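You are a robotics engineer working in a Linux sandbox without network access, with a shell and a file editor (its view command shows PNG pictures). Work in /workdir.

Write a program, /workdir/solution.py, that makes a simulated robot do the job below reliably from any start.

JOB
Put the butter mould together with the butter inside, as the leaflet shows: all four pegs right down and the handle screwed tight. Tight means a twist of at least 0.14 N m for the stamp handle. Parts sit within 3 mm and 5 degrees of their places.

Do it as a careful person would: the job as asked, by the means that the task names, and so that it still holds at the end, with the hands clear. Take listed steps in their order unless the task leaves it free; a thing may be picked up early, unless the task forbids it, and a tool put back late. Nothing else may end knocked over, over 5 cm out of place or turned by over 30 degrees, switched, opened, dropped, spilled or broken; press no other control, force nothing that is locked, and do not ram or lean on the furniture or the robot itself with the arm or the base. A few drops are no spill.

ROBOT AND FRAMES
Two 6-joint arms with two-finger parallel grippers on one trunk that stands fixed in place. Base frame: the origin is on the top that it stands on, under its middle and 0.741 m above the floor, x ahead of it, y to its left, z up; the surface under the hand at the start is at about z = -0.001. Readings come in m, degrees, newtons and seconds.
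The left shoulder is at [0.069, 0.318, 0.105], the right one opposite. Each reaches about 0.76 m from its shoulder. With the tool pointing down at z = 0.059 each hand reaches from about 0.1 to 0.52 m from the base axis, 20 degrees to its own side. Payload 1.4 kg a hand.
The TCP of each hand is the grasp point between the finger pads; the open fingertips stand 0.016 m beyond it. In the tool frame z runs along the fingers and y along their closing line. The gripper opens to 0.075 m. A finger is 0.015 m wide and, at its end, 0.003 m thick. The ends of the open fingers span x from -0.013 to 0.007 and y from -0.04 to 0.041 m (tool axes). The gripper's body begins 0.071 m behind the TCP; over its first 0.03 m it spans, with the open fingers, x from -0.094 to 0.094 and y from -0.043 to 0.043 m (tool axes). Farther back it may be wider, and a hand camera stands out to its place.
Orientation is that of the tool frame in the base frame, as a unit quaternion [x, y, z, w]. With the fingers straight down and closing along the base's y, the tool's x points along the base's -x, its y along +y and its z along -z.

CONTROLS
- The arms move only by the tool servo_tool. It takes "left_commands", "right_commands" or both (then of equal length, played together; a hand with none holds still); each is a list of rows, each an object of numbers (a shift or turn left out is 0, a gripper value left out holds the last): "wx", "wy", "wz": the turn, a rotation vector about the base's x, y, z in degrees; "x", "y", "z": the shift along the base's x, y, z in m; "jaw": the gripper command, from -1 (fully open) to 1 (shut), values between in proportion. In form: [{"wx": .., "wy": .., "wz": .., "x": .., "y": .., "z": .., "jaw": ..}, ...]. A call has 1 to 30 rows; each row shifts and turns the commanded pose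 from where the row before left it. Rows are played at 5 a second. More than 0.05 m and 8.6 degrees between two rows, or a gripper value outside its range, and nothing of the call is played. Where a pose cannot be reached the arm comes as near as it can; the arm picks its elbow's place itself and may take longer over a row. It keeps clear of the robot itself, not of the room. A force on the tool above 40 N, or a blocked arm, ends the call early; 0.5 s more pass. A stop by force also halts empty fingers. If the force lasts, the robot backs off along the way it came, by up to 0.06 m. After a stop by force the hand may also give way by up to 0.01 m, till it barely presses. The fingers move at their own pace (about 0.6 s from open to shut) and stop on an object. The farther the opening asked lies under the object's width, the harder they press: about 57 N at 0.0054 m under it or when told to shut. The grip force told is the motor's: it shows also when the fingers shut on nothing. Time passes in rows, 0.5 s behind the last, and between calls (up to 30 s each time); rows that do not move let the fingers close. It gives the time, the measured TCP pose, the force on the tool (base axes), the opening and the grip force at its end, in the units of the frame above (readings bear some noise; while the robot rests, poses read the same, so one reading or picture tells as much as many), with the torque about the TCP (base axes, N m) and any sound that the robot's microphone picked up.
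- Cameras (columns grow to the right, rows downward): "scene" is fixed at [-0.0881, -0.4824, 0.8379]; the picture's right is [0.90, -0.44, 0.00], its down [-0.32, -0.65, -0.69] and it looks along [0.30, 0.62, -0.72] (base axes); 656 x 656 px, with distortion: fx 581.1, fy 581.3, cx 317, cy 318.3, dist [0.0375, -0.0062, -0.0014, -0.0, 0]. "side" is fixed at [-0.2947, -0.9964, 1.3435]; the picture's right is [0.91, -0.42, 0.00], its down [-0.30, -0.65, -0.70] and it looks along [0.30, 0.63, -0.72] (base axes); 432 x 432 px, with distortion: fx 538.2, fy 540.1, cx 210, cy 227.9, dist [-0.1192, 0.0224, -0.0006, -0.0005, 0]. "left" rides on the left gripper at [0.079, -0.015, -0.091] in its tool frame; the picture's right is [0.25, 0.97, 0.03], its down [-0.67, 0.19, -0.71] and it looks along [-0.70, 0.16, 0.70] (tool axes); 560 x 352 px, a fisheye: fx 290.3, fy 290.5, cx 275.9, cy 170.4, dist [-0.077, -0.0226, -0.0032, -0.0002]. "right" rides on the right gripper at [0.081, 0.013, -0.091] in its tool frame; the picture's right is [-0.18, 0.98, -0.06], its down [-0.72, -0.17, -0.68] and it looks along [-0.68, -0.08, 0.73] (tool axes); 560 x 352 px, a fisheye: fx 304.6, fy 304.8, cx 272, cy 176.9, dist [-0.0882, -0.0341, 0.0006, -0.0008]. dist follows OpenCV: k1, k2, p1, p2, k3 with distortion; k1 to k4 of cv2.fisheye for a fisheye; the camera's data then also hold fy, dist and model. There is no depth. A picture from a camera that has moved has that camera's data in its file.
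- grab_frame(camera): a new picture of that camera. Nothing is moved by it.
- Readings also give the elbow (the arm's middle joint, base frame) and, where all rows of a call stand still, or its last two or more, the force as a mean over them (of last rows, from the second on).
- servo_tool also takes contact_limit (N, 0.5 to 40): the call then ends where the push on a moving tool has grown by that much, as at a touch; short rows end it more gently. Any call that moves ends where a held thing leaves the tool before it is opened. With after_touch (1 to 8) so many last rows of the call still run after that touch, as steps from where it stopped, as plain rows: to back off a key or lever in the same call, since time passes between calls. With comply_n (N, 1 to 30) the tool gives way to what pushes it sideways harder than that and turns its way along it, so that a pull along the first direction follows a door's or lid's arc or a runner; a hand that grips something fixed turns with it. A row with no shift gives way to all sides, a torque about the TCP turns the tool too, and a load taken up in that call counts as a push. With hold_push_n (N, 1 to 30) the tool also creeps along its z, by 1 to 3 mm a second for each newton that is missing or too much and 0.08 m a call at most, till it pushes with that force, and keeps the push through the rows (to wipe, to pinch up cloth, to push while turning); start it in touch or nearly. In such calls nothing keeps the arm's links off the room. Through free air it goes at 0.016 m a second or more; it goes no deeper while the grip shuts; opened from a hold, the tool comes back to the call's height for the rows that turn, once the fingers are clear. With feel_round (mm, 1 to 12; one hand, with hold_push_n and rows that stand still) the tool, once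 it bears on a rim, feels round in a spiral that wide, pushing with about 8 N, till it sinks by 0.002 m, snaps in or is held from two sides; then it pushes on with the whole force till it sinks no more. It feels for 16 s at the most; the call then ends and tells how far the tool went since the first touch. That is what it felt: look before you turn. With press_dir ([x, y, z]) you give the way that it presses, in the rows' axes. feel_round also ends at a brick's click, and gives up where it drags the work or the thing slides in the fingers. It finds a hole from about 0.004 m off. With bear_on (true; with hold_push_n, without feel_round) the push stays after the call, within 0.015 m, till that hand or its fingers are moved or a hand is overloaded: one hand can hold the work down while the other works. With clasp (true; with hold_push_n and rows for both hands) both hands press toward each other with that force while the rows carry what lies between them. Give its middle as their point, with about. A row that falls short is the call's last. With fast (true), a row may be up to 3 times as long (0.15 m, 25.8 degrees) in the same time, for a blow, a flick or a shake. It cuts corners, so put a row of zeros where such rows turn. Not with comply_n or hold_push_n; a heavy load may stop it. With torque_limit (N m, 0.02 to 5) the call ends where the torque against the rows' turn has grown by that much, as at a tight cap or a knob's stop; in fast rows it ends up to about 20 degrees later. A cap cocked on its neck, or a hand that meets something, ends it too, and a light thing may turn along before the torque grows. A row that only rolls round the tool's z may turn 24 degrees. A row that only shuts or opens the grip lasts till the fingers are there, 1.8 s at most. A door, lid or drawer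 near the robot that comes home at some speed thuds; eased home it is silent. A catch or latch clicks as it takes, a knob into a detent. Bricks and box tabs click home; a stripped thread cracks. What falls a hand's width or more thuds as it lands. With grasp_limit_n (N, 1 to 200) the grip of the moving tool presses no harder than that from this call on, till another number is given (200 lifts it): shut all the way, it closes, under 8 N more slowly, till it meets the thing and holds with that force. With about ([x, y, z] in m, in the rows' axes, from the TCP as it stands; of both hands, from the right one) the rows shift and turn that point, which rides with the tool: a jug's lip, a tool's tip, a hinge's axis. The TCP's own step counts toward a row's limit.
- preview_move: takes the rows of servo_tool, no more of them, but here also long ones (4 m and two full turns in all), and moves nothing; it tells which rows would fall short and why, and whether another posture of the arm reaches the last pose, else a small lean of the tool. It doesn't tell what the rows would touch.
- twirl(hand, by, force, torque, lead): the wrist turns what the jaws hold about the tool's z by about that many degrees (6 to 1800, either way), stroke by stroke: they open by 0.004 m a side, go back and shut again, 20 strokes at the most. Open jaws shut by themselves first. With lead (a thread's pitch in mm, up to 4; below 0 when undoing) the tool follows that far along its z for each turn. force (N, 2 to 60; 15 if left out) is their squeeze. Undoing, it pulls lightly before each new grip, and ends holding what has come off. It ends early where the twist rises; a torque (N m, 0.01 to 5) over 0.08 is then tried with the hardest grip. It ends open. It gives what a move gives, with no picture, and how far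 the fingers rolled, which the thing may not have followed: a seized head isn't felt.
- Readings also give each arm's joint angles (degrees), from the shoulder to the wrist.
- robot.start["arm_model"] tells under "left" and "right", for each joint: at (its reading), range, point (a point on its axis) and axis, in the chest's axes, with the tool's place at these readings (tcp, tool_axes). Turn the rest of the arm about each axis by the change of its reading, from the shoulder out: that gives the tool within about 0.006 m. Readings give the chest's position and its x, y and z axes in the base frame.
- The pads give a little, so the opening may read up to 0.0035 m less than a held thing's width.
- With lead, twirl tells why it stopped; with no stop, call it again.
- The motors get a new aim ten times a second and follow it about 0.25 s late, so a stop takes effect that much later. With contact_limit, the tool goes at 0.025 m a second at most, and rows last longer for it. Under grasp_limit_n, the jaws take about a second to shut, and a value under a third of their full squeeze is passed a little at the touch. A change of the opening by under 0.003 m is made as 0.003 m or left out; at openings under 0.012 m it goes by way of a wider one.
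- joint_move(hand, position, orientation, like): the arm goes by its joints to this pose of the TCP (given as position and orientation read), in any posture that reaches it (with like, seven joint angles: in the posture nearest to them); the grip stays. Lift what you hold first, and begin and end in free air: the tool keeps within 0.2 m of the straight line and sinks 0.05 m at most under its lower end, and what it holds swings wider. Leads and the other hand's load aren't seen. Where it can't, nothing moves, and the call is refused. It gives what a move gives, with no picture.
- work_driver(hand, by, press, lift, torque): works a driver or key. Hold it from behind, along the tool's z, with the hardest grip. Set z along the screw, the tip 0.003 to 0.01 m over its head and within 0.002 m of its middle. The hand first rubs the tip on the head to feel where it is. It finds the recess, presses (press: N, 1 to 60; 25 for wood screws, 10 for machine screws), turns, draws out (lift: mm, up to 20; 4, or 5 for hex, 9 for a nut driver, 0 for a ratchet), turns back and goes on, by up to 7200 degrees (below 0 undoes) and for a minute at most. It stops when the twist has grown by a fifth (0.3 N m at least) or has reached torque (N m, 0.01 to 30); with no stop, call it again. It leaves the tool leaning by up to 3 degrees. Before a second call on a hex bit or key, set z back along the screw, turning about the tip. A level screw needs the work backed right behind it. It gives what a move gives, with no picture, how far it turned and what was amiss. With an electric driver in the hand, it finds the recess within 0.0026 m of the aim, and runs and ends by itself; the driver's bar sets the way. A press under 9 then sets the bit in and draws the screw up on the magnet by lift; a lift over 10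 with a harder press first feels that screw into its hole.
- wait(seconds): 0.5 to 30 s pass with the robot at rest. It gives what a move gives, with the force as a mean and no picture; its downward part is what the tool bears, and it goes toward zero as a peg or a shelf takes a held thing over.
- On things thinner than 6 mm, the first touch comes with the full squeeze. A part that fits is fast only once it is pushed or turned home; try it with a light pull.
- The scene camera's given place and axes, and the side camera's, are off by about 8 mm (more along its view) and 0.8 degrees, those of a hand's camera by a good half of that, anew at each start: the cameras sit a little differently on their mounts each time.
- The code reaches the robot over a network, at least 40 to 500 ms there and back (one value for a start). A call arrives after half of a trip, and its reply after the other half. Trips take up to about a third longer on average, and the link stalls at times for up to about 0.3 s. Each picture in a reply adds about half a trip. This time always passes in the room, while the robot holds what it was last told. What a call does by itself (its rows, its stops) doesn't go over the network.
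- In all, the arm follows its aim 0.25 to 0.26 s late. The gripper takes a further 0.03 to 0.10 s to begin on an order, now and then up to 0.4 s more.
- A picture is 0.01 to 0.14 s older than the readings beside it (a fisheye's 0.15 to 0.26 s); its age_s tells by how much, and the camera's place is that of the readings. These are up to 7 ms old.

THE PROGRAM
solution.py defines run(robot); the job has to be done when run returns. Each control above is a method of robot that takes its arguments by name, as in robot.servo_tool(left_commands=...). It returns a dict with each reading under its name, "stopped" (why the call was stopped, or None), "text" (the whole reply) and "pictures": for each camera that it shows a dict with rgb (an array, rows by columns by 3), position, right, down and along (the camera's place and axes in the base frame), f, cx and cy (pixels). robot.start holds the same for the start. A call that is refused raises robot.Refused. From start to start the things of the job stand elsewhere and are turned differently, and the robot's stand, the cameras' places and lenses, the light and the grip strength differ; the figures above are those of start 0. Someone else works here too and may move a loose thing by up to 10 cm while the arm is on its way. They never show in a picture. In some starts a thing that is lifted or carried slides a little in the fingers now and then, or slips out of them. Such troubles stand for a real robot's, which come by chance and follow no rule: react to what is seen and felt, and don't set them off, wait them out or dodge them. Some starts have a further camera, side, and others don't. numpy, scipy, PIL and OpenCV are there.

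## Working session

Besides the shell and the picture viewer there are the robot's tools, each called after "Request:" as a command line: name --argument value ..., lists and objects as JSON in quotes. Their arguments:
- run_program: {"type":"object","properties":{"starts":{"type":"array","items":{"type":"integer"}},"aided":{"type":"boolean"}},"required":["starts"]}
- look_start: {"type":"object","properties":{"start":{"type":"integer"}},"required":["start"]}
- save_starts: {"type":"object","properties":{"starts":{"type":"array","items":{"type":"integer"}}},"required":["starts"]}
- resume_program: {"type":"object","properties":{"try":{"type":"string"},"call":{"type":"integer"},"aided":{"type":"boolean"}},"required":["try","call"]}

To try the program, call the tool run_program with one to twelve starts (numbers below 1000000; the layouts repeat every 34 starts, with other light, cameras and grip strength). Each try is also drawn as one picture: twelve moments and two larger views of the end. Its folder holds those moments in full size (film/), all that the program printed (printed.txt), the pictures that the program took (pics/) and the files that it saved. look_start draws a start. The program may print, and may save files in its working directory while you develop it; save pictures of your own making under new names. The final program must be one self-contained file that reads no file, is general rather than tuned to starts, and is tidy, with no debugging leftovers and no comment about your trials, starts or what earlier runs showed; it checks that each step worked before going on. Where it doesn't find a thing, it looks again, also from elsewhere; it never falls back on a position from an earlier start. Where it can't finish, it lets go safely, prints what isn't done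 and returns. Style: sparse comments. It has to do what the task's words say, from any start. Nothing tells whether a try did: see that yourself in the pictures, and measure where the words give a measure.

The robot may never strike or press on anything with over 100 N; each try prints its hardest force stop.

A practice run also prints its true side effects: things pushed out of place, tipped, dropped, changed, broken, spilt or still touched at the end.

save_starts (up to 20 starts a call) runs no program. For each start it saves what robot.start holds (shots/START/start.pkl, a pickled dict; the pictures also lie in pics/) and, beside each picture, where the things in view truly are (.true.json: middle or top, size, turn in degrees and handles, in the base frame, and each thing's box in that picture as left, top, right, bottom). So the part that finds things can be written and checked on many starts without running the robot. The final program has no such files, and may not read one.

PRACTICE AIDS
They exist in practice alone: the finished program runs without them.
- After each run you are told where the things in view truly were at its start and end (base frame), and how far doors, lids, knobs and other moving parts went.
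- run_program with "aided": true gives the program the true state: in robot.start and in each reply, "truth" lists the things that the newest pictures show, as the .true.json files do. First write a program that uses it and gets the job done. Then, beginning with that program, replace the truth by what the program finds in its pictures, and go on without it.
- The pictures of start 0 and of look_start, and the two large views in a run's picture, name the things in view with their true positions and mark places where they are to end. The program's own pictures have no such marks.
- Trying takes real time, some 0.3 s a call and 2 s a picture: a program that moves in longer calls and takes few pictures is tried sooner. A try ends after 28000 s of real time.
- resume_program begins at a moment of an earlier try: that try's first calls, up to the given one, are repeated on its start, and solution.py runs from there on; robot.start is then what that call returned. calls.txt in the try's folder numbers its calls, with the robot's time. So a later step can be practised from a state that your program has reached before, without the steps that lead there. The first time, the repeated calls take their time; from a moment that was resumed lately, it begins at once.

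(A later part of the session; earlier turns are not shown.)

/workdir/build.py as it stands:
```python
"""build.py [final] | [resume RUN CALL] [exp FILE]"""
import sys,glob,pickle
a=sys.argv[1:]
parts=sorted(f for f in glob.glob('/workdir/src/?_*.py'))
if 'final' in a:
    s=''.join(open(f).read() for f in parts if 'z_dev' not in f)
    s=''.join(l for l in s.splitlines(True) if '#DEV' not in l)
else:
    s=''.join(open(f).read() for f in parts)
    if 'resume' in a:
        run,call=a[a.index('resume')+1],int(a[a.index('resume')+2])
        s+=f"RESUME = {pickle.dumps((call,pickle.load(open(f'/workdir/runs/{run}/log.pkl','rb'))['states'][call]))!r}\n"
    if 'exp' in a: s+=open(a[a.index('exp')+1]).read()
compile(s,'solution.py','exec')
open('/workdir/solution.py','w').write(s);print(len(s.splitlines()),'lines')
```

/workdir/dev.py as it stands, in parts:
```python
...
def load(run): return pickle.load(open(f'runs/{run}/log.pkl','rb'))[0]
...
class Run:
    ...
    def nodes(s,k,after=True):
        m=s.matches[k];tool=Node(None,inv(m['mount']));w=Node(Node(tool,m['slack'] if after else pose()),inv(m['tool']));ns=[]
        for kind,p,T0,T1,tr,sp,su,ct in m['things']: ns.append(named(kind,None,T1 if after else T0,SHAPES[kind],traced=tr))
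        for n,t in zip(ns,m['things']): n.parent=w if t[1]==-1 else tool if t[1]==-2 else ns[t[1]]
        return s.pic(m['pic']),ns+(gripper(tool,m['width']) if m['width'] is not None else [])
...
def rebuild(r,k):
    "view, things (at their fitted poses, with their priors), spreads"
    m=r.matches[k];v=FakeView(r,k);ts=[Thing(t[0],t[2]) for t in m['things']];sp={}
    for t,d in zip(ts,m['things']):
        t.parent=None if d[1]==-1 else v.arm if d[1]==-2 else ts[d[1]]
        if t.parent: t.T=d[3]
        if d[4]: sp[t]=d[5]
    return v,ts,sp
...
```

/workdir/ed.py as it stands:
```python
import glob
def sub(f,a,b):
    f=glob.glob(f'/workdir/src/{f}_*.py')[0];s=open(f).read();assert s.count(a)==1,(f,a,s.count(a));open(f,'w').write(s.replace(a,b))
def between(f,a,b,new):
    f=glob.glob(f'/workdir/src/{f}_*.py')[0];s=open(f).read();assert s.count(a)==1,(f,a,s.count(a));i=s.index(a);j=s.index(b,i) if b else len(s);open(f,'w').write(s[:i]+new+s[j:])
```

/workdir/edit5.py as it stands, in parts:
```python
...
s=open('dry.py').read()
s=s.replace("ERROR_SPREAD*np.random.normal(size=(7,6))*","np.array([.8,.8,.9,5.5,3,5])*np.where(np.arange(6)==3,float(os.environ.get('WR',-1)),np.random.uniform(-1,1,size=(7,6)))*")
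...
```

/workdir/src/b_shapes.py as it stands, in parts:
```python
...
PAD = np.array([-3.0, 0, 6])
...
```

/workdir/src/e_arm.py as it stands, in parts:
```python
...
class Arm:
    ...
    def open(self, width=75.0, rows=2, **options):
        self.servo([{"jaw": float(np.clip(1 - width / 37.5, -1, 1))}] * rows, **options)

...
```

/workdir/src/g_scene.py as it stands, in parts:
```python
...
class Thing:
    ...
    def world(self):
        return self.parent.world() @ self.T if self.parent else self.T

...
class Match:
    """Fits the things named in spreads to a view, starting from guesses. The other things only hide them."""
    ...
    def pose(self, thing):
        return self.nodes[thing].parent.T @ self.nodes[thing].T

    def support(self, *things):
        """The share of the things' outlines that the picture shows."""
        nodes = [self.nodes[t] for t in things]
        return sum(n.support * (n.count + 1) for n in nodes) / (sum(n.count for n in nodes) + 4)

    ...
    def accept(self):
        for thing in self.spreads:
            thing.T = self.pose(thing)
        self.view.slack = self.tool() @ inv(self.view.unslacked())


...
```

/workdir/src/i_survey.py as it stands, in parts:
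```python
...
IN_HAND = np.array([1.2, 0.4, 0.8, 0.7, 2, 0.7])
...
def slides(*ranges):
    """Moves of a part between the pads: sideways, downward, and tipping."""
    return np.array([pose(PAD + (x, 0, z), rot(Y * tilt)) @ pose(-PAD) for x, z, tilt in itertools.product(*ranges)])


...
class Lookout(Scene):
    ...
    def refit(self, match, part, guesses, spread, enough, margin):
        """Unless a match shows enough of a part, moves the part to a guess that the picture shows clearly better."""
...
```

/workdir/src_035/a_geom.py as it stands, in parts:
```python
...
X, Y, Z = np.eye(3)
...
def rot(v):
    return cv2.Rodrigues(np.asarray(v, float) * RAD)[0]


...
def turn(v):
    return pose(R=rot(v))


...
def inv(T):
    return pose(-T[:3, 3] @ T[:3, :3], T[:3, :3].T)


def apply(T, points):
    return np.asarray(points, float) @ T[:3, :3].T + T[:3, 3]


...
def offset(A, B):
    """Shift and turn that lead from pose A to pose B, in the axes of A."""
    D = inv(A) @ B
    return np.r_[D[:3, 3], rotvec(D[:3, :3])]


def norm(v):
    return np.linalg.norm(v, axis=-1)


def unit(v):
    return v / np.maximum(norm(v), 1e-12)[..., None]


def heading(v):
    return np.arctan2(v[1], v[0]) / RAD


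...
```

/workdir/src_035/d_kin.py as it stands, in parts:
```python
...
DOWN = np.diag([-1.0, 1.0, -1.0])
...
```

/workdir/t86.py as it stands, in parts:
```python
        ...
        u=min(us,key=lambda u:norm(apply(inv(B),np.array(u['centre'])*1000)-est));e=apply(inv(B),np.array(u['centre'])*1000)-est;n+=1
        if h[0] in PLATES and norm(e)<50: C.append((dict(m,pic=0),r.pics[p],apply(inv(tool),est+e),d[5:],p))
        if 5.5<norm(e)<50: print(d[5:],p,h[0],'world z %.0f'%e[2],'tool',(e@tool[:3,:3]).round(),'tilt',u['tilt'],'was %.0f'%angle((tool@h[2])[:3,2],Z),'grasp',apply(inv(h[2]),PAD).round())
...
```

```bash
cd /workdir && cat src/k_plan.py
```

```text
# ---------------------------------------------------------------- choosing a hand and a grasp

ASKEW = 100  # the cost of a grasp that is only good for moving a part to a better place


def holds(points, tilts, skews=(0,), cost=0, swing=0):
    """Grasps at points of a part, the better points first, tilted about the closing line and skewed across it."""
    return [(pose(point, rot(X * skew) @ rot(Z * swing)), tilt, cost + rank / 2 + (point[0] / 45) ** 4 + abs(skew) / 3)
            for rank, point in enumerate(points) for skew in skews for tilt in tilts]


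class Handling:
    """How a kind of part is taken. Grasps are tool poses in the part's frame; turns leave the part as it is."""

    def __init__(self, kind, size, weight, draw, options, symmetry=180, tilt=(0, 20), flip=None):
        self.kind, self.size, self.weight, self.draw, self.symmetry = kind, size, weight, draw, symmetry
        flips = [pose()] + ([pose(Z * flip, rot(X * 180))] if flip else [])
        self.turns = np.array([F @ turn(Z * a) for F in flips for a in range(0, 360, symmetry)])
        grasps, costs = [], []
        for turned, (T, lean, cost) in itertools.product(self.turns, options):
            end_on = np.exp(-((lean + 42) / 16) ** 2) * (symmetry < 180)  # the camera looks along a round part
            grasps.append(turned @ T @ pose(R=rot(Y * lean) @ DOWN) @ pose(-PAD))
            costs.append(cost + ((lean - tilt[0]) / tilt[1]) ** 2 + 8 * end_on)
        self.grasps, self.costs = np.array(grasps), np.array(costs)
        self.widths = np.resize([self.width(grasp) for grasp in grasps[:len(options)]], len(grasps))

    def width(self, grasp):
        """The opening at which the fingers meet the part."""
        between = np.mgrid[-4:5:4, -36.5:37, -4:5:4].reshape(3, -1).T
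        return 2 * abs(between[SHAPES[self.kind].distance(apply(grasp, PAD + between)) < 0, 1]).max() + 1


EDGEWISE = (holds([(x, -4.5, 32) for x in (35, 10, 47, -25)], (0, 15, 30), [90], ASKEW)
            + holds([(x, -7, 32) for x in (35, 10, 47, -25)], (0, -20, -40), [90], ASKEW + 2))
BY_TENON = holds([(72, -3, 32), (78, -5, 32)], range(-40, 61, 20), [90], ASKEW + 6)
BY_MORTISES = holds([(0, -5, z) for z in (31, 33)], (0, -15, 15), [90], ASKEW + 14, 90)
BY_STUD = [hold for swing in range(0, 180, 30) for hold in holds([(0, 0, 26.5)], range(-50, 31, 10), swing=swing)]
BY_FLANKS = holds([(x, 0, z) for z in (4, 0) for x in (-25, 25)], (130, 140, 150, 180), cost=ASKEW)
CROSSWISE = [hold for x, tilts in ((4, (90, 110, 130)), (-4, [-90]), (-6.3, (-110, -130)))
             for hold in holds([(x, 0, z) for z in (50, 38, 63)], tilts, cost=ASKEW)]
HANDLING = {how.kind: how for how in (
    Handling("long side", 14, 0.8, 16, holds([(-18, 0, 44), (5, 0, 44), (30, 0, 44), (-44, 0, 48), (-66, 0, 36)],
                                             range(-60, 41, 10)) + EDGEWISE + BY_TENON, flip=64),
    Handling("end piece", 12, 0.55, 16, holds([(-8, 0, 47), (-16, 0, 50), (4, 0, 48)], range(-60, 31, 10))
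             + holds([(56, 0, 50), (-56, 0, 52)], range(-60, 31, 10), cost=4) + EDGEWISE + BY_MORTISES, flip=64),
    Handling("peg", 14, 0.05, 34, holds([(0, 0, 60)], range(-60, 41, 10)) + holds([(6.3, 0, 57)], (50, 60), cost=3)
             + holds([(-2.5, 0, 55)], (-50, -60, -68), cost=3) + CROSSWISE, 30, tilt=(-2, 16)),
    Handling("peg holder", 50, 2, 4, holds([(x, 0, 26) for x in (0, -46, 46)], range(-30, 31, 10))),
    Handling("butter", 52, 2.2, 10, holds([(0, 0, 35)], range(-50, 31, 10))
             + holds([(0, 0, 27)], range(-50, 31, 10), (-10, 10, -20, 20), ASKEW)
             + holds([(12, -6, 22)], (0, 20, 40), [90], ASKEW), tilt=(-10, 9), flip=44),
    Handling("stamp", 12, 0.6, 10, BY_STUD + BY_FLANKS, tilt=(0, 17)),
    Handling("handle", 34, 0.2, 10, holds([(0, 0, 36)], range(-135, 136, 5))
             + holds([(0, 0, 36)], range(-135, 136, 5), (-25, 25, -45, 45), ASKEW), 30, tilt=(0, 45)))}

# For each kind: how far out it meets the rim, how well it is aimed, how it may lie once seated, and how it has to.
FITS = {
    "long side": (11.5, (0.9, 0.5, 1.2, 1.5, 1, 0.4), (3, 0.7, 0.1, 0.3, 0.1, 0.6), (6, 2.5, 2, 3, 2, 2.5)),
    "end piece": (34, (1.5, 0.8, 0.5, 0.6, 1.5, 0.7), (3, 0.8, 0.1, 0.1, 0.3, 1.5), (2.5, 2.5, 2, 2, 3, 3)),
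    "peg": (30, (0.5, 0.5, 1, 1.2, 1.2, 10), (0.5, 0.5, 0.2, 1, 1, 0), (2.5, 2.5, 2, 5, 5, 180)),
    "butter": (54, (0.6, 0.5, 2, 1, 1.2, 1), (1.5, 1.5, 0.2, 0.2, 0.2, 1.5), (6, 6, 4, 6, 5, 6)),
    "stamp": (10, (0.5, 0.6, 1.2, 1.5, 1.2, 0.5), (1.5, 1.5, 0.2, 0.3, 0.3, 2), (3.5, 3.5, 2.5, 4, 3, 4.5)),
    "handle": (5.5, (0.5, 0.5, 1, 1.5, 1.5, 10), (0.5, 0.5, 0.5, 1, 1, 0), (2.5, 2.5, 3, 6, 6, 180)),
    "table": (0, (4, 4, 2, 2, 2, 6), None, None),
}
LOWEST_EYE = {"end piece": 115, "handle": 80}  # from lower down the camera does not show the fit
AIMS = np.mgrid[-4.5:4.6:0.25, -3:3.1:0.25].reshape(2, -1).T  # along and across the line of sight


class Seat:
    """A place for a kind of part on a base, or on the table. The part comes from the side that way points to."""

    def __init__(self, kind, base, T, way=Z, part=None):
        self.kind, self.base, self.T, self.way, self.part = kind, base, T, way, part
        self.rim, self.aim, self.spread, self.allowed = FITS[kind if base else "table"]
        self.root, self.via, self.filled = base and base.root(), self, False
        self.bias = np.zeros(3)  # what touch has shown the pictures to be off by
        self.beyond = 2.5 if way[2] else 3.5  # how far past the seat a push is aimed
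        self.outward = X * np.sign(T[0, 3]) * (kind == "peg" and base is not None)  # away from the end piece
        self.blocked = []  # where the part has met the rim
        self.fall = 40 if base and kind == "butter" else 0  # the fingers do not fit in beside the butter

    def frame(self):
        return self.base.world() if self.base else pose()

    def tool(self, shift, lean=0 * Z):
        return self.frame() @ pose(self.T[:3, 3] + self.bias + shift, rot(lean) @ self.T[:3, :3]) @ inv(self.part.T)

    def miss(self):
        T = inv(self.frame()) @ self.part.world()
        return np.r_[T[:3, 3] - self.T[:3, 3], rotvec(T[:3, :3] @ self.T[:3, :3].T)]

    def out(self):
        return self.miss()[:3] @ self.way

    def aside(self):
        return self.miss()[:3] - self.way * self.out() - self.bias

    def entered(self):
        upright, twisted = norm(self.miss()[3:5]) < 12, HANDLING[self.kind].symmetry == 180 and abs(self.miss()[5]) > 20
        return -8 < self.out() < max(self.rim - 3, 3.3) and norm(self.aside()) < 7 and upright and not twisted

    def back_out(self, gap):
        self.part.parent.line(self.tool(self.way * (self.rim + gap)), 3, False)

    def sight(self):
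        """From the hand's camera to the part that the hand holds."""
        arm = self.part.parent
        return (self.part.world() - arm.world() @ arm.mount)[:3, 3] @ self.frame()[:3, :3]

    def likeliest(self):
        """The best aim that is left. The pictures are least sure along the line of sight."""
        across, scale = unit(np.cross(self.way, self.sight())), 0.4 if self.fall else 1
        aims = scale * AIMS @ (np.cross(across, self.way), across)
        odds = np.exp(-0.5 * norm(AIMS / (2.1, 1.2)) ** 2) * (aims[:, 2] > -0.5)
        for spot in self.blocked:
            odds *= 1 - 0.7 * np.exp(-(norm(aims - spot) / 1.5 / scale) ** 4)
        return aims[odds.argmax()]

    def drifts(self):
        """The poses to which a side or an end piece may have slid."""
        if self.kind == "long side":
            return [pose(X * shift) @ self.T for shift in range(-36, 37, 6)]
        return [pose(self.way * shift) @ self.T @ turn(Z * yaw) for shift in range(0, 31, 6) for yaw in (0, -6, 6)]

    def snagged(self):
        """The butter tips in the fingers where an end of it meets the rim. The aim then shifts away from that end."""
        tipped = np.sign(self.miss()[4]) if self.fall and abs(self.miss()[4]) > 6 else 0
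        self.bias[0] = np.clip(self.bias[0] + 1.8 * tipped, -3.6, 3.6)
        return tipped != 0


def from_feet(points):
    """How far points are from the feet of the arms and of the pole."""
    return np.min([norm((points - foot)[..., :2]) for foot in (Z, *FOOT.values())], 0)


def edgewise(grasp):
    return abs(grasp[..., 2, 1]) > 0.9


class Planner(Lookout):
    def __init__(self, robot):
        super().__init__(robot)
        self.daring = 0  # how much of its margin round things the hand gives up

    def strains(self, arm, part, tools, shifts, opening, beside=None):
        """The cost of each tool pose, moved through these shifts; infinite where it cannot be done."""
        cost, most = np.zeros(len(tools)), min(1 + self.daring / 2, 4) if part.kind == "butter" else 4
        postures = [arm.solve(pose(shift) @ tools) for shift in shifts]
        for q in postures:
            spare = arm.spare(q)
            lean = (0.5 - spare[:, 3]).clip(0, most)  # leaning the tool a little relieves the wrist
            spare = (spare + np.outer(lean, np.eye(6)[3])) / (6, 6, 6, 3, 10, 6)
            strain = ((2 - spare).clip(0) ** 2).sum(1) / 2 + (q[:, 4] / 45) ** 2 + 4 * lean
            cost += np.where(spare.min(1) > 0.15, strain, np.inf)
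        beside = self.other(arm).parking if beside is None else beside
        for q, margin in zip(postures + [None], (0, 0, 10)):
            able = np.isfinite(cost)
            if able.any():
                q = q[able] if not margin else arm.reach(lifted(tools[able], 60))
                room = self.clearance(arm, q, opening, [part], beside=beside) - margin + self.daring
                cramped = (1 - arm.own_room(q, *arm.balls(q, opening)) / 25).clip(0) ** 2 * 8
                cost[able] += np.where(room > 0, (1 - room / 6).clip(0) ** 2 * 4 + cramped, np.inf)
        return cost / len(shifts)

    def grasps(self, arm, part, at, beside=None):
        """The different grasps by which an arm can take a part from a pose, and their costs."""
        how = HANDLING[part.kind]
        tools, openings = at @ how.grasps, how.widths + 8
        usable = (abs(tools[:, 2, 1]) < (0.88 if how.symmetry == 180 else 0.35)) & (tools[:, 2, 2] < -0.3)
        cost = np.full(len(tools), np.inf)
        for opening in np.unique(openings[usable]):
            chosen = usable & (openings == opening)
            cost[chosen] = self.strains(arm, part, tools[chosen], [0 * Z, how.draw * Z], opening, beside)
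        alike = (cost + how.costs).reshape(len(how.turns), -1)
        best = (alike.argmin(0) * alike.shape[1] + np.arange(alike.shape[1]))[np.isfinite(alike.min(0))]
        return how.grasps[best], alike.ravel()[best]

    def carry(self, arm, part, grasps, costs, seat):
        """The cheapest way for one arm to bring a part to a seat: cost, grasp, the part's turn."""
        how, frame = HANDLING[part.kind], seat.frame()
        if not len(grasps):
            return np.inf, None, None
        tools = (frame @ seat.T @ how.turns[:, None] @ grasps).reshape(-1, 4, 4)
        shifts = np.outer((seat.fall, seat.rim + 4), frame[:3, :3] @ seat.way)
        cost = self.strains(arm, part, tools, shifts, how.size + 6)
        if seat.outward.any():  # a peg has to pass over the end piece
            q = arm.solve(pose(Z * 56) @ tools)
            cost -= arm.spare(q)[:, 3].clip(None, 0) * np.where(q[:, 1] < -20, 1.2, 0.3)
        if seat.base:
            cost[(tools @ arm.mount)[:, 2, 3] < LOWEST_EYE.get(part.kind, 0)] = np.inf
        cost = cost.reshape(len(how.turns), -1) + np.where(edgewise(grasps), np.inf, costs * (1 if seat.base else 0.3))
        if not np.isfinite(cost.min()):
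            return np.inf, None, None
        turned, grasp = np.unravel_index(cost.argmin(), cost.shape)
        far = norm(FOOT[arm.hand] - tools[0, :3, 3])
        unsteady = far / 300 + (max(far - 380, 0) / 40) ** 2 * (seat.fall > 0)
        return cost.min() + unsteady, grasps[grasp], how.turns[turned]

    def direct(self, part, at, seat):
        """The cheapest way for either arm to bring a part from a pose to a seat: cost, grasp, arm."""
        options = [(*self.carry(arm, part, *self.grasps(arm, part, at), seat)[:2], arm) for arm in self.tuned]
        cost, grasp, arm = min(options, key=first)
        return cost if cost < ASKEW else np.inf, grasp, arm

    def allot(self, seats):
        """Shares out the loose parts among seats of a kind so that none is hard to do. Gives the first seat's."""
        parts = [t for t in self.things if t.kind == seats[0].kind and t.root() is not self.board]
        if len(parts) == 1:
            return parts[0]
        costs = np.array([[min(self.direct(part, part.world(), seat)[0], 50) for part in parts] for seat in seats])
        return parts[linear_sum_assignment(costs ** 2)[1][0]]

    def free_spots(self, part, count=8):
        spots = np.mgrid[140:500:30, -330:331:30, 0:1].reshape(3, -1).T.astype(float)
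        room = self.distance(spots + Z * 10, [part], table=False) - part.shape.radius
        room = np.minimum(room, from_feet(spots) - 170)
        merit = np.where(room > 8, np.minimum(room, 60) - norm(spots - (300, 0, 0)) / 8, -np.inf)
        for _ in range(count):
            if np.isfinite(merit.max()):
                yield spots[merit.argmax()]
                merit[norm(spots - spots[merit.argmax()]) < 85] = -np.inf

    def stopover(self, part, choices, seat):
        """The best place on the table for changing the grasp, given each arm's grasps: cost, grasp, arm, place."""
        best = np.inf, None, None, None
        for spot, rest in itertools.product(self.free_spots(part), RESTS[part.kind]):
            for yaw in range(0, HANDLING[part.kind].symmetry if rest[2, 2] > 0.9 else 360, 30):
                place = Seat(part.kind, None, flat(*spot, yaw) @ rest, part=part)
                cost, grasp, arm = min(((*self.carry(arm, part, *hold, place)[:2], arm) for arm, hold in choices.items()),
                                       key=first)
                if cost < best[0]:
                    cost += min(1.5 * self.direct(part, place.T, seat)[0], 60 + norm(spot - (300, 0, 0)) / 10)
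                if cost < best[0]:
                    best = cost, grasp, arm, place
        return best

    def meeting(self, giver, seat):
        """The best posture in which to hold out a part to the other hand, and that hand's grasp."""
        part, taker, best = giver.held, self.other(giver), (np.inf, None, None)
        turns = attitudes(itertools.product((0, -35, 35, 180, -145, 145), (0, -30, 30, -65, 65), range(0, 360, 30)))
        places = np.array([pose((x, y, 210), R) @ pose(-part.shape.centre) for R in turns for x in (230, 330) for y in (-90, 0, 90)])
        postures = giver.solve(places @ inv(part.T))
        for k in np.flatnonzero(giver.spare(postures).min(1) > 8) if taker in self.tuned else ():
            effort = (postures[k, 4] / 45) ** 2 + 3 * abs(places[k, 2, 0])
            if effort < best[0] and self.clearance(giver, postures[[k]], 75, load=giver.cargo(), beside=taker.parking) > 35:
                grasps, costs = self.grasps(taker, part, places[k], postures[k])
                costs = costs + effort
                if costs.min(initial=ASKEW) < min(best[0], ASKEW):
                    onward = self.carry(taker, part, grasps, costs, seat)[:2], (costs.min() + 25, grasps[costs.argmin()])
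                    best = min([best] + [(*option, postures[k]) for option in onward], key=first)
        return best[2], best[1]
```

```bash
cd /workdir && cat > t87.py <<'E'
from dev import *
from multiprocessing import Pool
C=pickle.load(open('slides.pkl','rb'))
class R:
    def __init__(s,m,p): s.matches=[m];s.pics=[p]
    pic=Run.pic
def one(c):
    m,p,true,run,pi=c
    v,ts,sp=rebuild(R(m,p),0)
    held=next(t for t in ts if t.parent is v.arm);held.T=held.expected
    M=Match(v,ts,sp,m['doubt'],m['reaches']);M.accept()
    ce=lambda T:true-apply(T,held.shape.centre)
    out=dict(run=run,p=pi,kind=held.kind,s0=M.support(held),n0=M.nodes[held].count,e0=ce(held.T),real=ce(held.expected),G=[])
    if out['s0']<0.9:
        down=-Z@v.T[:3,:3];down=unit(down*(1,0,1));side=np.cross(Y,down)
        for x,z,t in itertools.product((-8,0,8),(-7,0,7,14,21,28),(-24,-12,0,12,24)):
            g=pose(PAD+x*side+z*down,rot(Y*t))@pose(-PAD)@held.expected
            o=Match(v,ts,{held:IN_HAND*(3,1,4,1,3,1)},None,(12,6,3),{held:g})
            out['G'].append((x,z,t,o.support(held),o.nodes[held].count,*ce(o.pose(held)),*offset(held.expected,o.pose(held)),*((apply(o.pose(held)@inv(held.expected),PAD)-PAD)@np.array([side,down]).T)))
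    return out
with Pool(2) as P: O=P.map(one,C)
pickle.dump(O,open('slides2.pkl','wb'))
for o in O:
    if norm(o['e0'])>4 or o['s0']<.7:
        G=np.array(o['G']);b=G[G[:,3].argmax()] if len(G) else np.zeros(16)
        print(o['run'],o['kind'][:4],'real',o['real'].round(),'s0 %.2f/%d'%(o['s0'],o['n0']),o['e0'].round(),'| best %.2f/%d'%(b[3],b[4]),b[:3],b[5:8].round())
E
time python3 t87.py
```

```text
022_start17 end  real [8. 1. 3.] s0 0.74/127 [3. 1. 4.] | best 0.93/119 [0. 7. 0.] [ 1.  1. -0.]
022_start25 end  real [0. 1. 5.] s0 0.85/107 [-0.  1.  4.] | best 0.89/93 [ 0.  7. 12.] [0. 0. 1.]
022_start31 end  real [-1. -2.  8.] s0 0.87/117 [-3. -2.  7.] | best 0.90/119 [0. 0. 0.] [-3. -2.  7.]
030_start307 end  real [ 4. -0.  7.] s0 0.86/109 [ 1. -0.  6.] | best 0.91/90 [-8. 28.  0.] [ 2. -0.  0.]
030_start308 long real [-0.  2.  0.] s0 0.66/112 [-0.  1.  1.] | best 0.70/111 [  0.  -7. -12.] [-1.  1.  4.]
030_start314 long real [-0. -1.  2.] s0 0.64/106 [-1. -1.  1.] | best 0.66/88 [ 0.  7. 12.] [-1. -2. -1.]
030_start314 end  real [ 2. -1.  7.] s0 0.82/108 [ 1. -1.  5.] | best 0.95/94 [ 0. 21. 12.] [ 2. -1. -0.]
030_start315 end  real [ 2.  0. 17.] s0 0.53/107 [-3.  0. 16.] | best 0.96/94 [-8. 28.  0.] [ 0. -0. -0.]
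033_start318 end  real [ 1. -0. 13.] s0 0.68/115 [-1.  1. 12.] | best 0.89/94 [ -8.  28. -12.] [ 1. -0.  1.]
033_start319 end  real [-1.  0.  8.] s0 0.86/102 [-2.  1.  5.] | best 0.94/86 [ 0. 14. 12.] [-1. -0. -0.]
033_start319 end  real [1. 0. 3.] s0 0.84/86 [4. 0. 3.] | best 0.88/84 [ 0.  0. 12.] [4. 0. 3.]
033_start323 long real [-5. -0.  7.] s0 0.63/103 [-2. -0.  2.] | best 0.86/100 [-8.  0.  0.] [ 1. -0. -0.]
033_start323 end  real [ 7. -1. -3.] s0 0.82/52 [ 3. -2. -4.] | best 0.88/54 [ 8. -7. 12.] [ 1. -1. -1.]
033_start324 long real [-3. 13. -1.] s0 0.81/97 [-4. 13. -1.] | best 0.86/95 [ 8.  0. 12.] [-3. 13. -1.]
033_start325 long real [ 3. -0. 16.] s0 0.62/121 [ 1.  1. 16.] | best 0.94/109 [ 0. 14.  0.] [ 0. -0.  1.]
033_start326 long real [-1.  0. -1.] s0 0.63/103 [-0.  0. -0.] | best 0.68/108 [0. 0. 0.] [-0.  0.  1.]
033_start326 end  real [ 1. -0.  8.] s0 0.81/101 [0. 1. 6.] | best 0.93/84 [0. 7. 0.] [ 1. -0.  0.]
033_start326 end  real [-6.  1. 16.] s0 0.60/106 [-3.  2. 10.] | best 0.92/96 [8. 7. 0.] [-4.  2.  4.]
033_start327 long real [ 3. -2. 10.] s0 0.76/115 [ 1. -0.  9.] | best 0.83/98 [ 0. 28. 12.] [ 1. -2.  1.]
033_start345 end  real [-1. -2.  2.] s0 0.88/108 [-2. -2.  3.] | best 0.92/108 [-8.  7.  0.] [ 0. -2.  3.]
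036_start329 long real [ 5. -1. 23.] s0 0.46/117 [ 6. -0. 23.] | best 0.84/96 [-8. 28.  0.] [ 0. -1.  1.]
036_start332 end  real [2. 1. 7.] s0 0.83/111 [1. 1. 6.] | best 0.96/96 [ 0. 14.  0.] [1. 1. 1.]
036_start345 end  real [-2. -1. 22.] s0 0.54/106 [-1. -3. 22.] | best 0.90/99 [ 0. 14. 12.] [-6. -2. 10.]
real	2m26.240s
user	4m23.980s
sys	0m0.299s
```

```bash
cd /workdir && cat > t88.py <<'E'
from dev import *
O=pickle.load(open('slides2.pkl','rb'))
def ev(name,sel,th,mg):
    E=[];n=0
    for o in O:
        e=o['e0']
        if o['s0']<th and o['G']:
            G=np.array(o['G']);G=G[sel(G)];b=G[G[:,3].argmax()];n+=len(G)
            if b[3]>o['s0']+mg: e=b[5:8]
        E.append(norm(e[[0,2]]))
    E=np.array(E);print(name,th,mg,'mean %.2f  >3:%d >4:%d >6:%d max %.1f fits %d'%(E.mean(),(E>3).sum(),(E>4).sum(),(E>6).sum(),E.max(),n))
S={'all':lambda G:G[:,0]<99,'z':lambda G:(G[:,0]==0)&(G[:,2]==0),'zt12':lambda G:(G[:,0]==0)&(abs(G[:,2])<13),'zx':lambda G:G[:,2]==0,'zxt12':lambda G:(abs(G[:,2])<13)&(G[:,1]>=0),'old':lambda G:G[:,1]<15}
for k,s in S.items():
    for th,mg in((.83,.07),(.9,.07),(.9,.04)): ev(k,s,th,mg)
o=[o for o in O if o['run']=='036_start345' and o['s0']<.6][0];G=np.array(o['G']);print(G[np.argsort(-G[:,3])[:8],:8])
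E
python3 t88.py
```

```text
all 0.83 0.07 mean 1.68  >3:13 >4:10 >6:3 max 11.7 fits 7200
all 0.9 0.07 mean 1.63  >3:11 >4:8 >6:3 max 11.7 fits 13050
all 0.9 0.04 mean 1.58  >3:11 >4:6 >6:2 max 11.7 fits 13050
z 0.83 0.07 mean 1.62  >3:13 >4:8 >6:2 max 8.9 fits 480
z 0.9 0.07 mean 1.60  >3:12 >4:7 >6:2 max 8.9 fits 870
z 0.9 0.04 mean 1.50  >3:9 >4:4 >6:1 max 7.6 fits 870
zt12 0.83 0.07 mean 1.66  >3:13 >4:9 >6:3 max 11.7 fits 1440
zt12 0.9 0.07 mean 1.62  >3:11 >4:7 >6:3 max 11.7 fits 2610
zt12 0.9 0.04 mean 1.56  >3:11 >4:4 >6:2 max 11.7 fits 2610
zx 0.83 0.07 mean 1.63  >3:13 >4:9 >6:2 max 8.9 fits 1440
zx 0.9 0.07 mean 1.59  >3:11 >4:7 >6:2 max 8.9 fits 2610
zx 0.9 0.04 mean 1.53  >3:10 >4:6 >6:1 max 7.6 fits 2610
zxt12 0.83 0.07 mean 1.67  >3:13 >4:10 >6:3 max 11.7 fits 3600
zxt12 0.9 0.07 mean 1.62  >3:11 >4:8 >6:3 max 11.7 fits 6525
zxt12 0.9 0.04 mean 1.57  >3:11 >4:6 >6:2 max 11.7 fits 6525
old 0.83 0.07 mean 1.69  >3:13 >4:10 >6:3 max 11.7 fits 4800
old 0.9 0.07 mean 1.64  >3:11 >4:8 >6:3 max 11.7 fits 8700
old 0.9 0.04 mean 1.60  >3:11 >4:6 >6:2 max 11.7 fits 8700
[[ 0.   14.   12.    0.9  99.   -5.88 -2.19 10.13]
 [ 0.   21.    0.    0.9  86.    2.96 -1.17  1.23]
 [-8.   21.    0.    0.89 86.    3.06 -1.17  1.13]
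 [ 0.   28.    0.    0.89 86.    1.48 -0.88 -1.31]
 [-8.   28.    0.    0.89 85.    1.54 -0.87 -1.39]
 [ 8.   28.   12.    0.89 84.    1.36 -0.92 -1.16]
 [ 8.   14.    0.    0.88 87.    0.89 -1.3   2.38]
 [ 0.   28.   12.    0.88 86.    1.37 -0.9  -1.15]]
```

```bash
cd /workdir && sed -e "s/if h\[0\] in PLATES and norm(e)<50/if h[0] not in PLATES and norm(e)<50/; s/slides.pkl/slidesb.pkl/; /if 5.5<norm/d" t86.py > t86b.py && python3 t86b.py && cat > t89.py <<'E'
from dev import *
from multiprocessing import Pool
C=pickle.load(open('slidesb.pkl','rb'))
class R:
    def __init__(s,m,p): s.matches=[m];s.pics=[p]
    pic=Run.pic
def one(c):
    m,p,true,run,pi=c
    v,ts,sp=rebuild(R(m,p),0)
    held=next(t for t in ts if t.parent is v.arm);held.T=held.expected
    M=Match(v,ts,sp,m['doubt'],m['reaches']);M.accept()
    ce=lambda T:true-apply(T,held.shape.centre)
    out=dict(run=run,p=pi,kind=held.kind,s0=M.support(held),n0=M.nodes[held].count,e0=ce(held.T),real=ce(held.expected),G=[])
    down=-Z@v.T[:3,:3];down=unit(down*(1,0,1));side=np.cross(Y,down)
    for x,z,t in itertools.product((0,),(-7,0,7,14,21),(0,)):
        g=pose(PAD+x*side+z*down,rot(Y*t))@pose(-PAD)@held.expected
        o=Match(v,ts,{held:IN_HAND*(3,1,4,1,3,1)},None,(12,6,3),{held:g})
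        out['G'].append((x,z,t,o.support(held),o.nodes[held].count,*ce(o.pose(held))))
    return out
with Pool(2) as P: O=P.map(one,C)
pickle.dump(O,open('slides3.pkl','wb'))
for o in O:
    G=np.array(o['G']);b=G[G[:,3].argmax()]
    if norm(o['e0'])>4.5 or b[3]>o['s0']+.12:
        print(o['run'],o['kind'][:4],'real',o['real'].round(),'s0 %.2f/%d'%(o['s0'],o['n0']),o['e0'].round(),'| best %.2f/%d'%(b[3],b[4]),b[1],b[5:8].round())
for kind in ('peg','butter','stamp','handle'):
  for th,mg in ((0,0),(.9,.04),(.9,.08),(.9,.12),(.8,.12)):
    E=[]
    for o in O:
        if o['kind']!=kind: continue
        G=np.array(o['G']);b=G[G[:,3].argmax()];e=b[5:8] if o['s0']<th and b[3]>o['s0']+mg else o['e0'];E.append(norm(e[[0,2]]))
    E=np.array(E);print(kind,len(E),th,mg,'mean %.2f  >3:%d >4:%d >6:%d max %.1f'%(E.mean(),(E>3).sum(),(E>4).sum(),(E>6).sum(),E.max()))
E
time python3 t89.py
```

```text
467 283
022_start25 hand real [-1. -1.  5.] s0 0.63/66 [-2. -1.  4.] | best 0.79/59 7.0 [ 1. -1. -2.]
022_start31 butt real [8. 0. 5.] s0 0.40/122 [ 4. -0.  5.] | best 0.58/109 14.0 [ 1.  1. -9.]
022_start7 peg real [ 1. -1.  1.] s0 0.57/24 [ 1. -1.  1.] | best 0.71/24 -7.0 [-1. -1.  5.]
030_start315 peg real [-1.  0. -3.] s0 0.64/40 [ 0. -0. -3.] | best 0.87/35 -7.0 [ 1. -0.  1.]
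033_start322 hand real [ 2.  1. -1.] s0 0.58/46 [ 2.  1. -1.] | best 0.76/45 7.0 [1. 1. 2.]
033_start327 peg real [ 1. -1. 14.] s0 0.28/28 [ 0. -1. 14.] | best 0.87/35 7.0 [-0. -0.  3.]
033_start345 peg real [ 1.  1. -0.] s0 0.73/40 [ 2.  1. -0.] | best 0.90/38 7.0 [ 4.  1. -2.]
036_start326 peg real [ 4. -0.  8.] s0 0.32/33 [ 4. -1.  8.] | best 0.80/37 7.0 [ 2. -1. -0.]
036_start329 peg real [2. 0. 0.] s0 0.66/31 [ 2. -0.  1.] | best 0.79/35 -7.0 [-0. -0.  3.]
036_start333 peg real [-9.  0.  5.] s0 0.58/20 [-7.  0.  5.] | best 0.78/14 14.0 [ 0. -0. -2.]
036_start333 hand real [-1. -1. -2.] s0 0.57/49 [-1. -1. -2.] | best 0.88/56 -7.0 [-3. -0.  1.]
036_start334 hand real [ 1.  0. -2.] s0 0.66/43 [ 2.  1. -2.] | best 0.83/37 14.0 [ 4. -1. -8.]
036_start335 hand real [ 1.  1. -1.] s0 0.74/46 [ 1.  1. -0.] | best 0.87/50 -7.0 [1. 1. 2.]
peg 171 0 0 mean 1.70  >3:6 >4:3 >6:3 max 14.3
peg 171 0.9 0.04 mean 1.94  >3:22 >4:10 >6:2 max 10.9
peg 171 0.9 0.08 mean 1.75  >3:12 >4:5 >6:2 max 10.9
peg 171 0.9 0.12 mean 1.59  >3:7 >4:2 >6:0 max 5.3
peg 171 0.8 0.12 mean 1.59  >3:7 >4:2 >6:0 max 5.3
butter 38 0 0 mean 1.27  >3:2 >4:1 >6:1 max 6.5
butter 38 0.9 0.04 mean 1.44  >3:2 >4:1 >6:1 max 9.1
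butter 38 0.9 0.08 mean 1.37  >3:2 >4:1 >6:1 max 9.1
butter 38 0.9 0.12 mean 1.34  >3:2 >4:1 >6:1 max 9.1
butter 38 0.8 0.12 mean 1.34  >3:2 >4:1 >6:1 max 9.1
stamp 36 0 0 mean 1.49  >3:2 >4:0 >6:0 max 3.6
stamp 36 0.9 0.04 mean 1.50  >3:2 >4:0 >6:0 max 4.0
stamp 36 0.9 0.08 mean 1.49  >3:2 >4:0 >6:0 max 3.6
stamp 36 0.9 0.12 mean 1.49  >3:2 >4:0 >6:0 max 3.6
stamp 36 0.8 0.12 mean 1.49  >3:2 >4:0 >6:0 max 3.6
handle 38 0 0 mean 1.73  >3:2 >4:1 >6:0 max 4.3
handle 38 0.9 0.04 mean 2.17  >3:5 >4:3 >6:2 max 10.2
handle 38 0.9 0.08 mean 1.93  >3:3 >4:2 >6:1 max 9.3
handle 38 0.9 0.12 mean 1.89  >3:3 >4:1 >6:1 max 9.3
handle 38 0.8 0.12 mean 1.89  >3:3 >4:1 >6:1 max 9.3
real	1m27.604s
user	2m52.267s
sys	0m0.301s
```

```bash
cd /workdir && cat > e35.py <<'E'
from ed import *
between('i','# The slides that are tried','def tumbles','''# Where less than a share of a held part's outline is seen, some slides are tried. They have to show so much more of it.
PLATE_SLIDES = [(0.9, slides([0], range(-7, 29, 7), [0]), 0.05),
                (0.78, slides(range(-16, 17, 8), (-4, 4, 12), range(-36, 37, 12)), 0.1)]
SLIDES = [(0.6, slides((0, -5, 5), (0, 7, 14), (0, -12, 12)), 0.17), (0.42, slides((0, -5, 5), (0, 6), (-24, 24, -36, 36)), 0.17)]


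''')
between('i','            for enough, moves in PLATE_SLIDES','            arm.blind =','''            plumb = pose(PAD, rot(Y * heading(-arm.world()[2, 2::-2]))) @ pose(-PAD)
            for enough, moves, margin in PLATE_SLIDES if carried else SLIDES:
                margin += 0 if carried else 5 / (match.nodes[held].count + 5)
                self.refit(match, held, plumb @ moves @ inv(plumb) @ held.T, IN_HAND * (3, 1, 4, 1, 3, 1), enough, margin)
''')
E
python3 e35.py; grep -n "def heading" -A3 src/*.py; python3 - <<'E'
from dev import *
T=turn(Z*30)@pose(R=rot(Y*-30)@DOWN)
plumb=pose(PAD, rot(Y * heading(-T[2, 2::-2]))) @ pose(-PAD)
print((T@plumb)[:3,2])
E
python3 build.py
```

```text
src/a_geom.py:78:def heading(v):
src/a_geom.py-79-    return np.arctan2(v[1], v[0]) / RAD
src/a_geom.py-80-
src/a_geom.py-81-
[ 0.  0. -1.]
2485 lines
```

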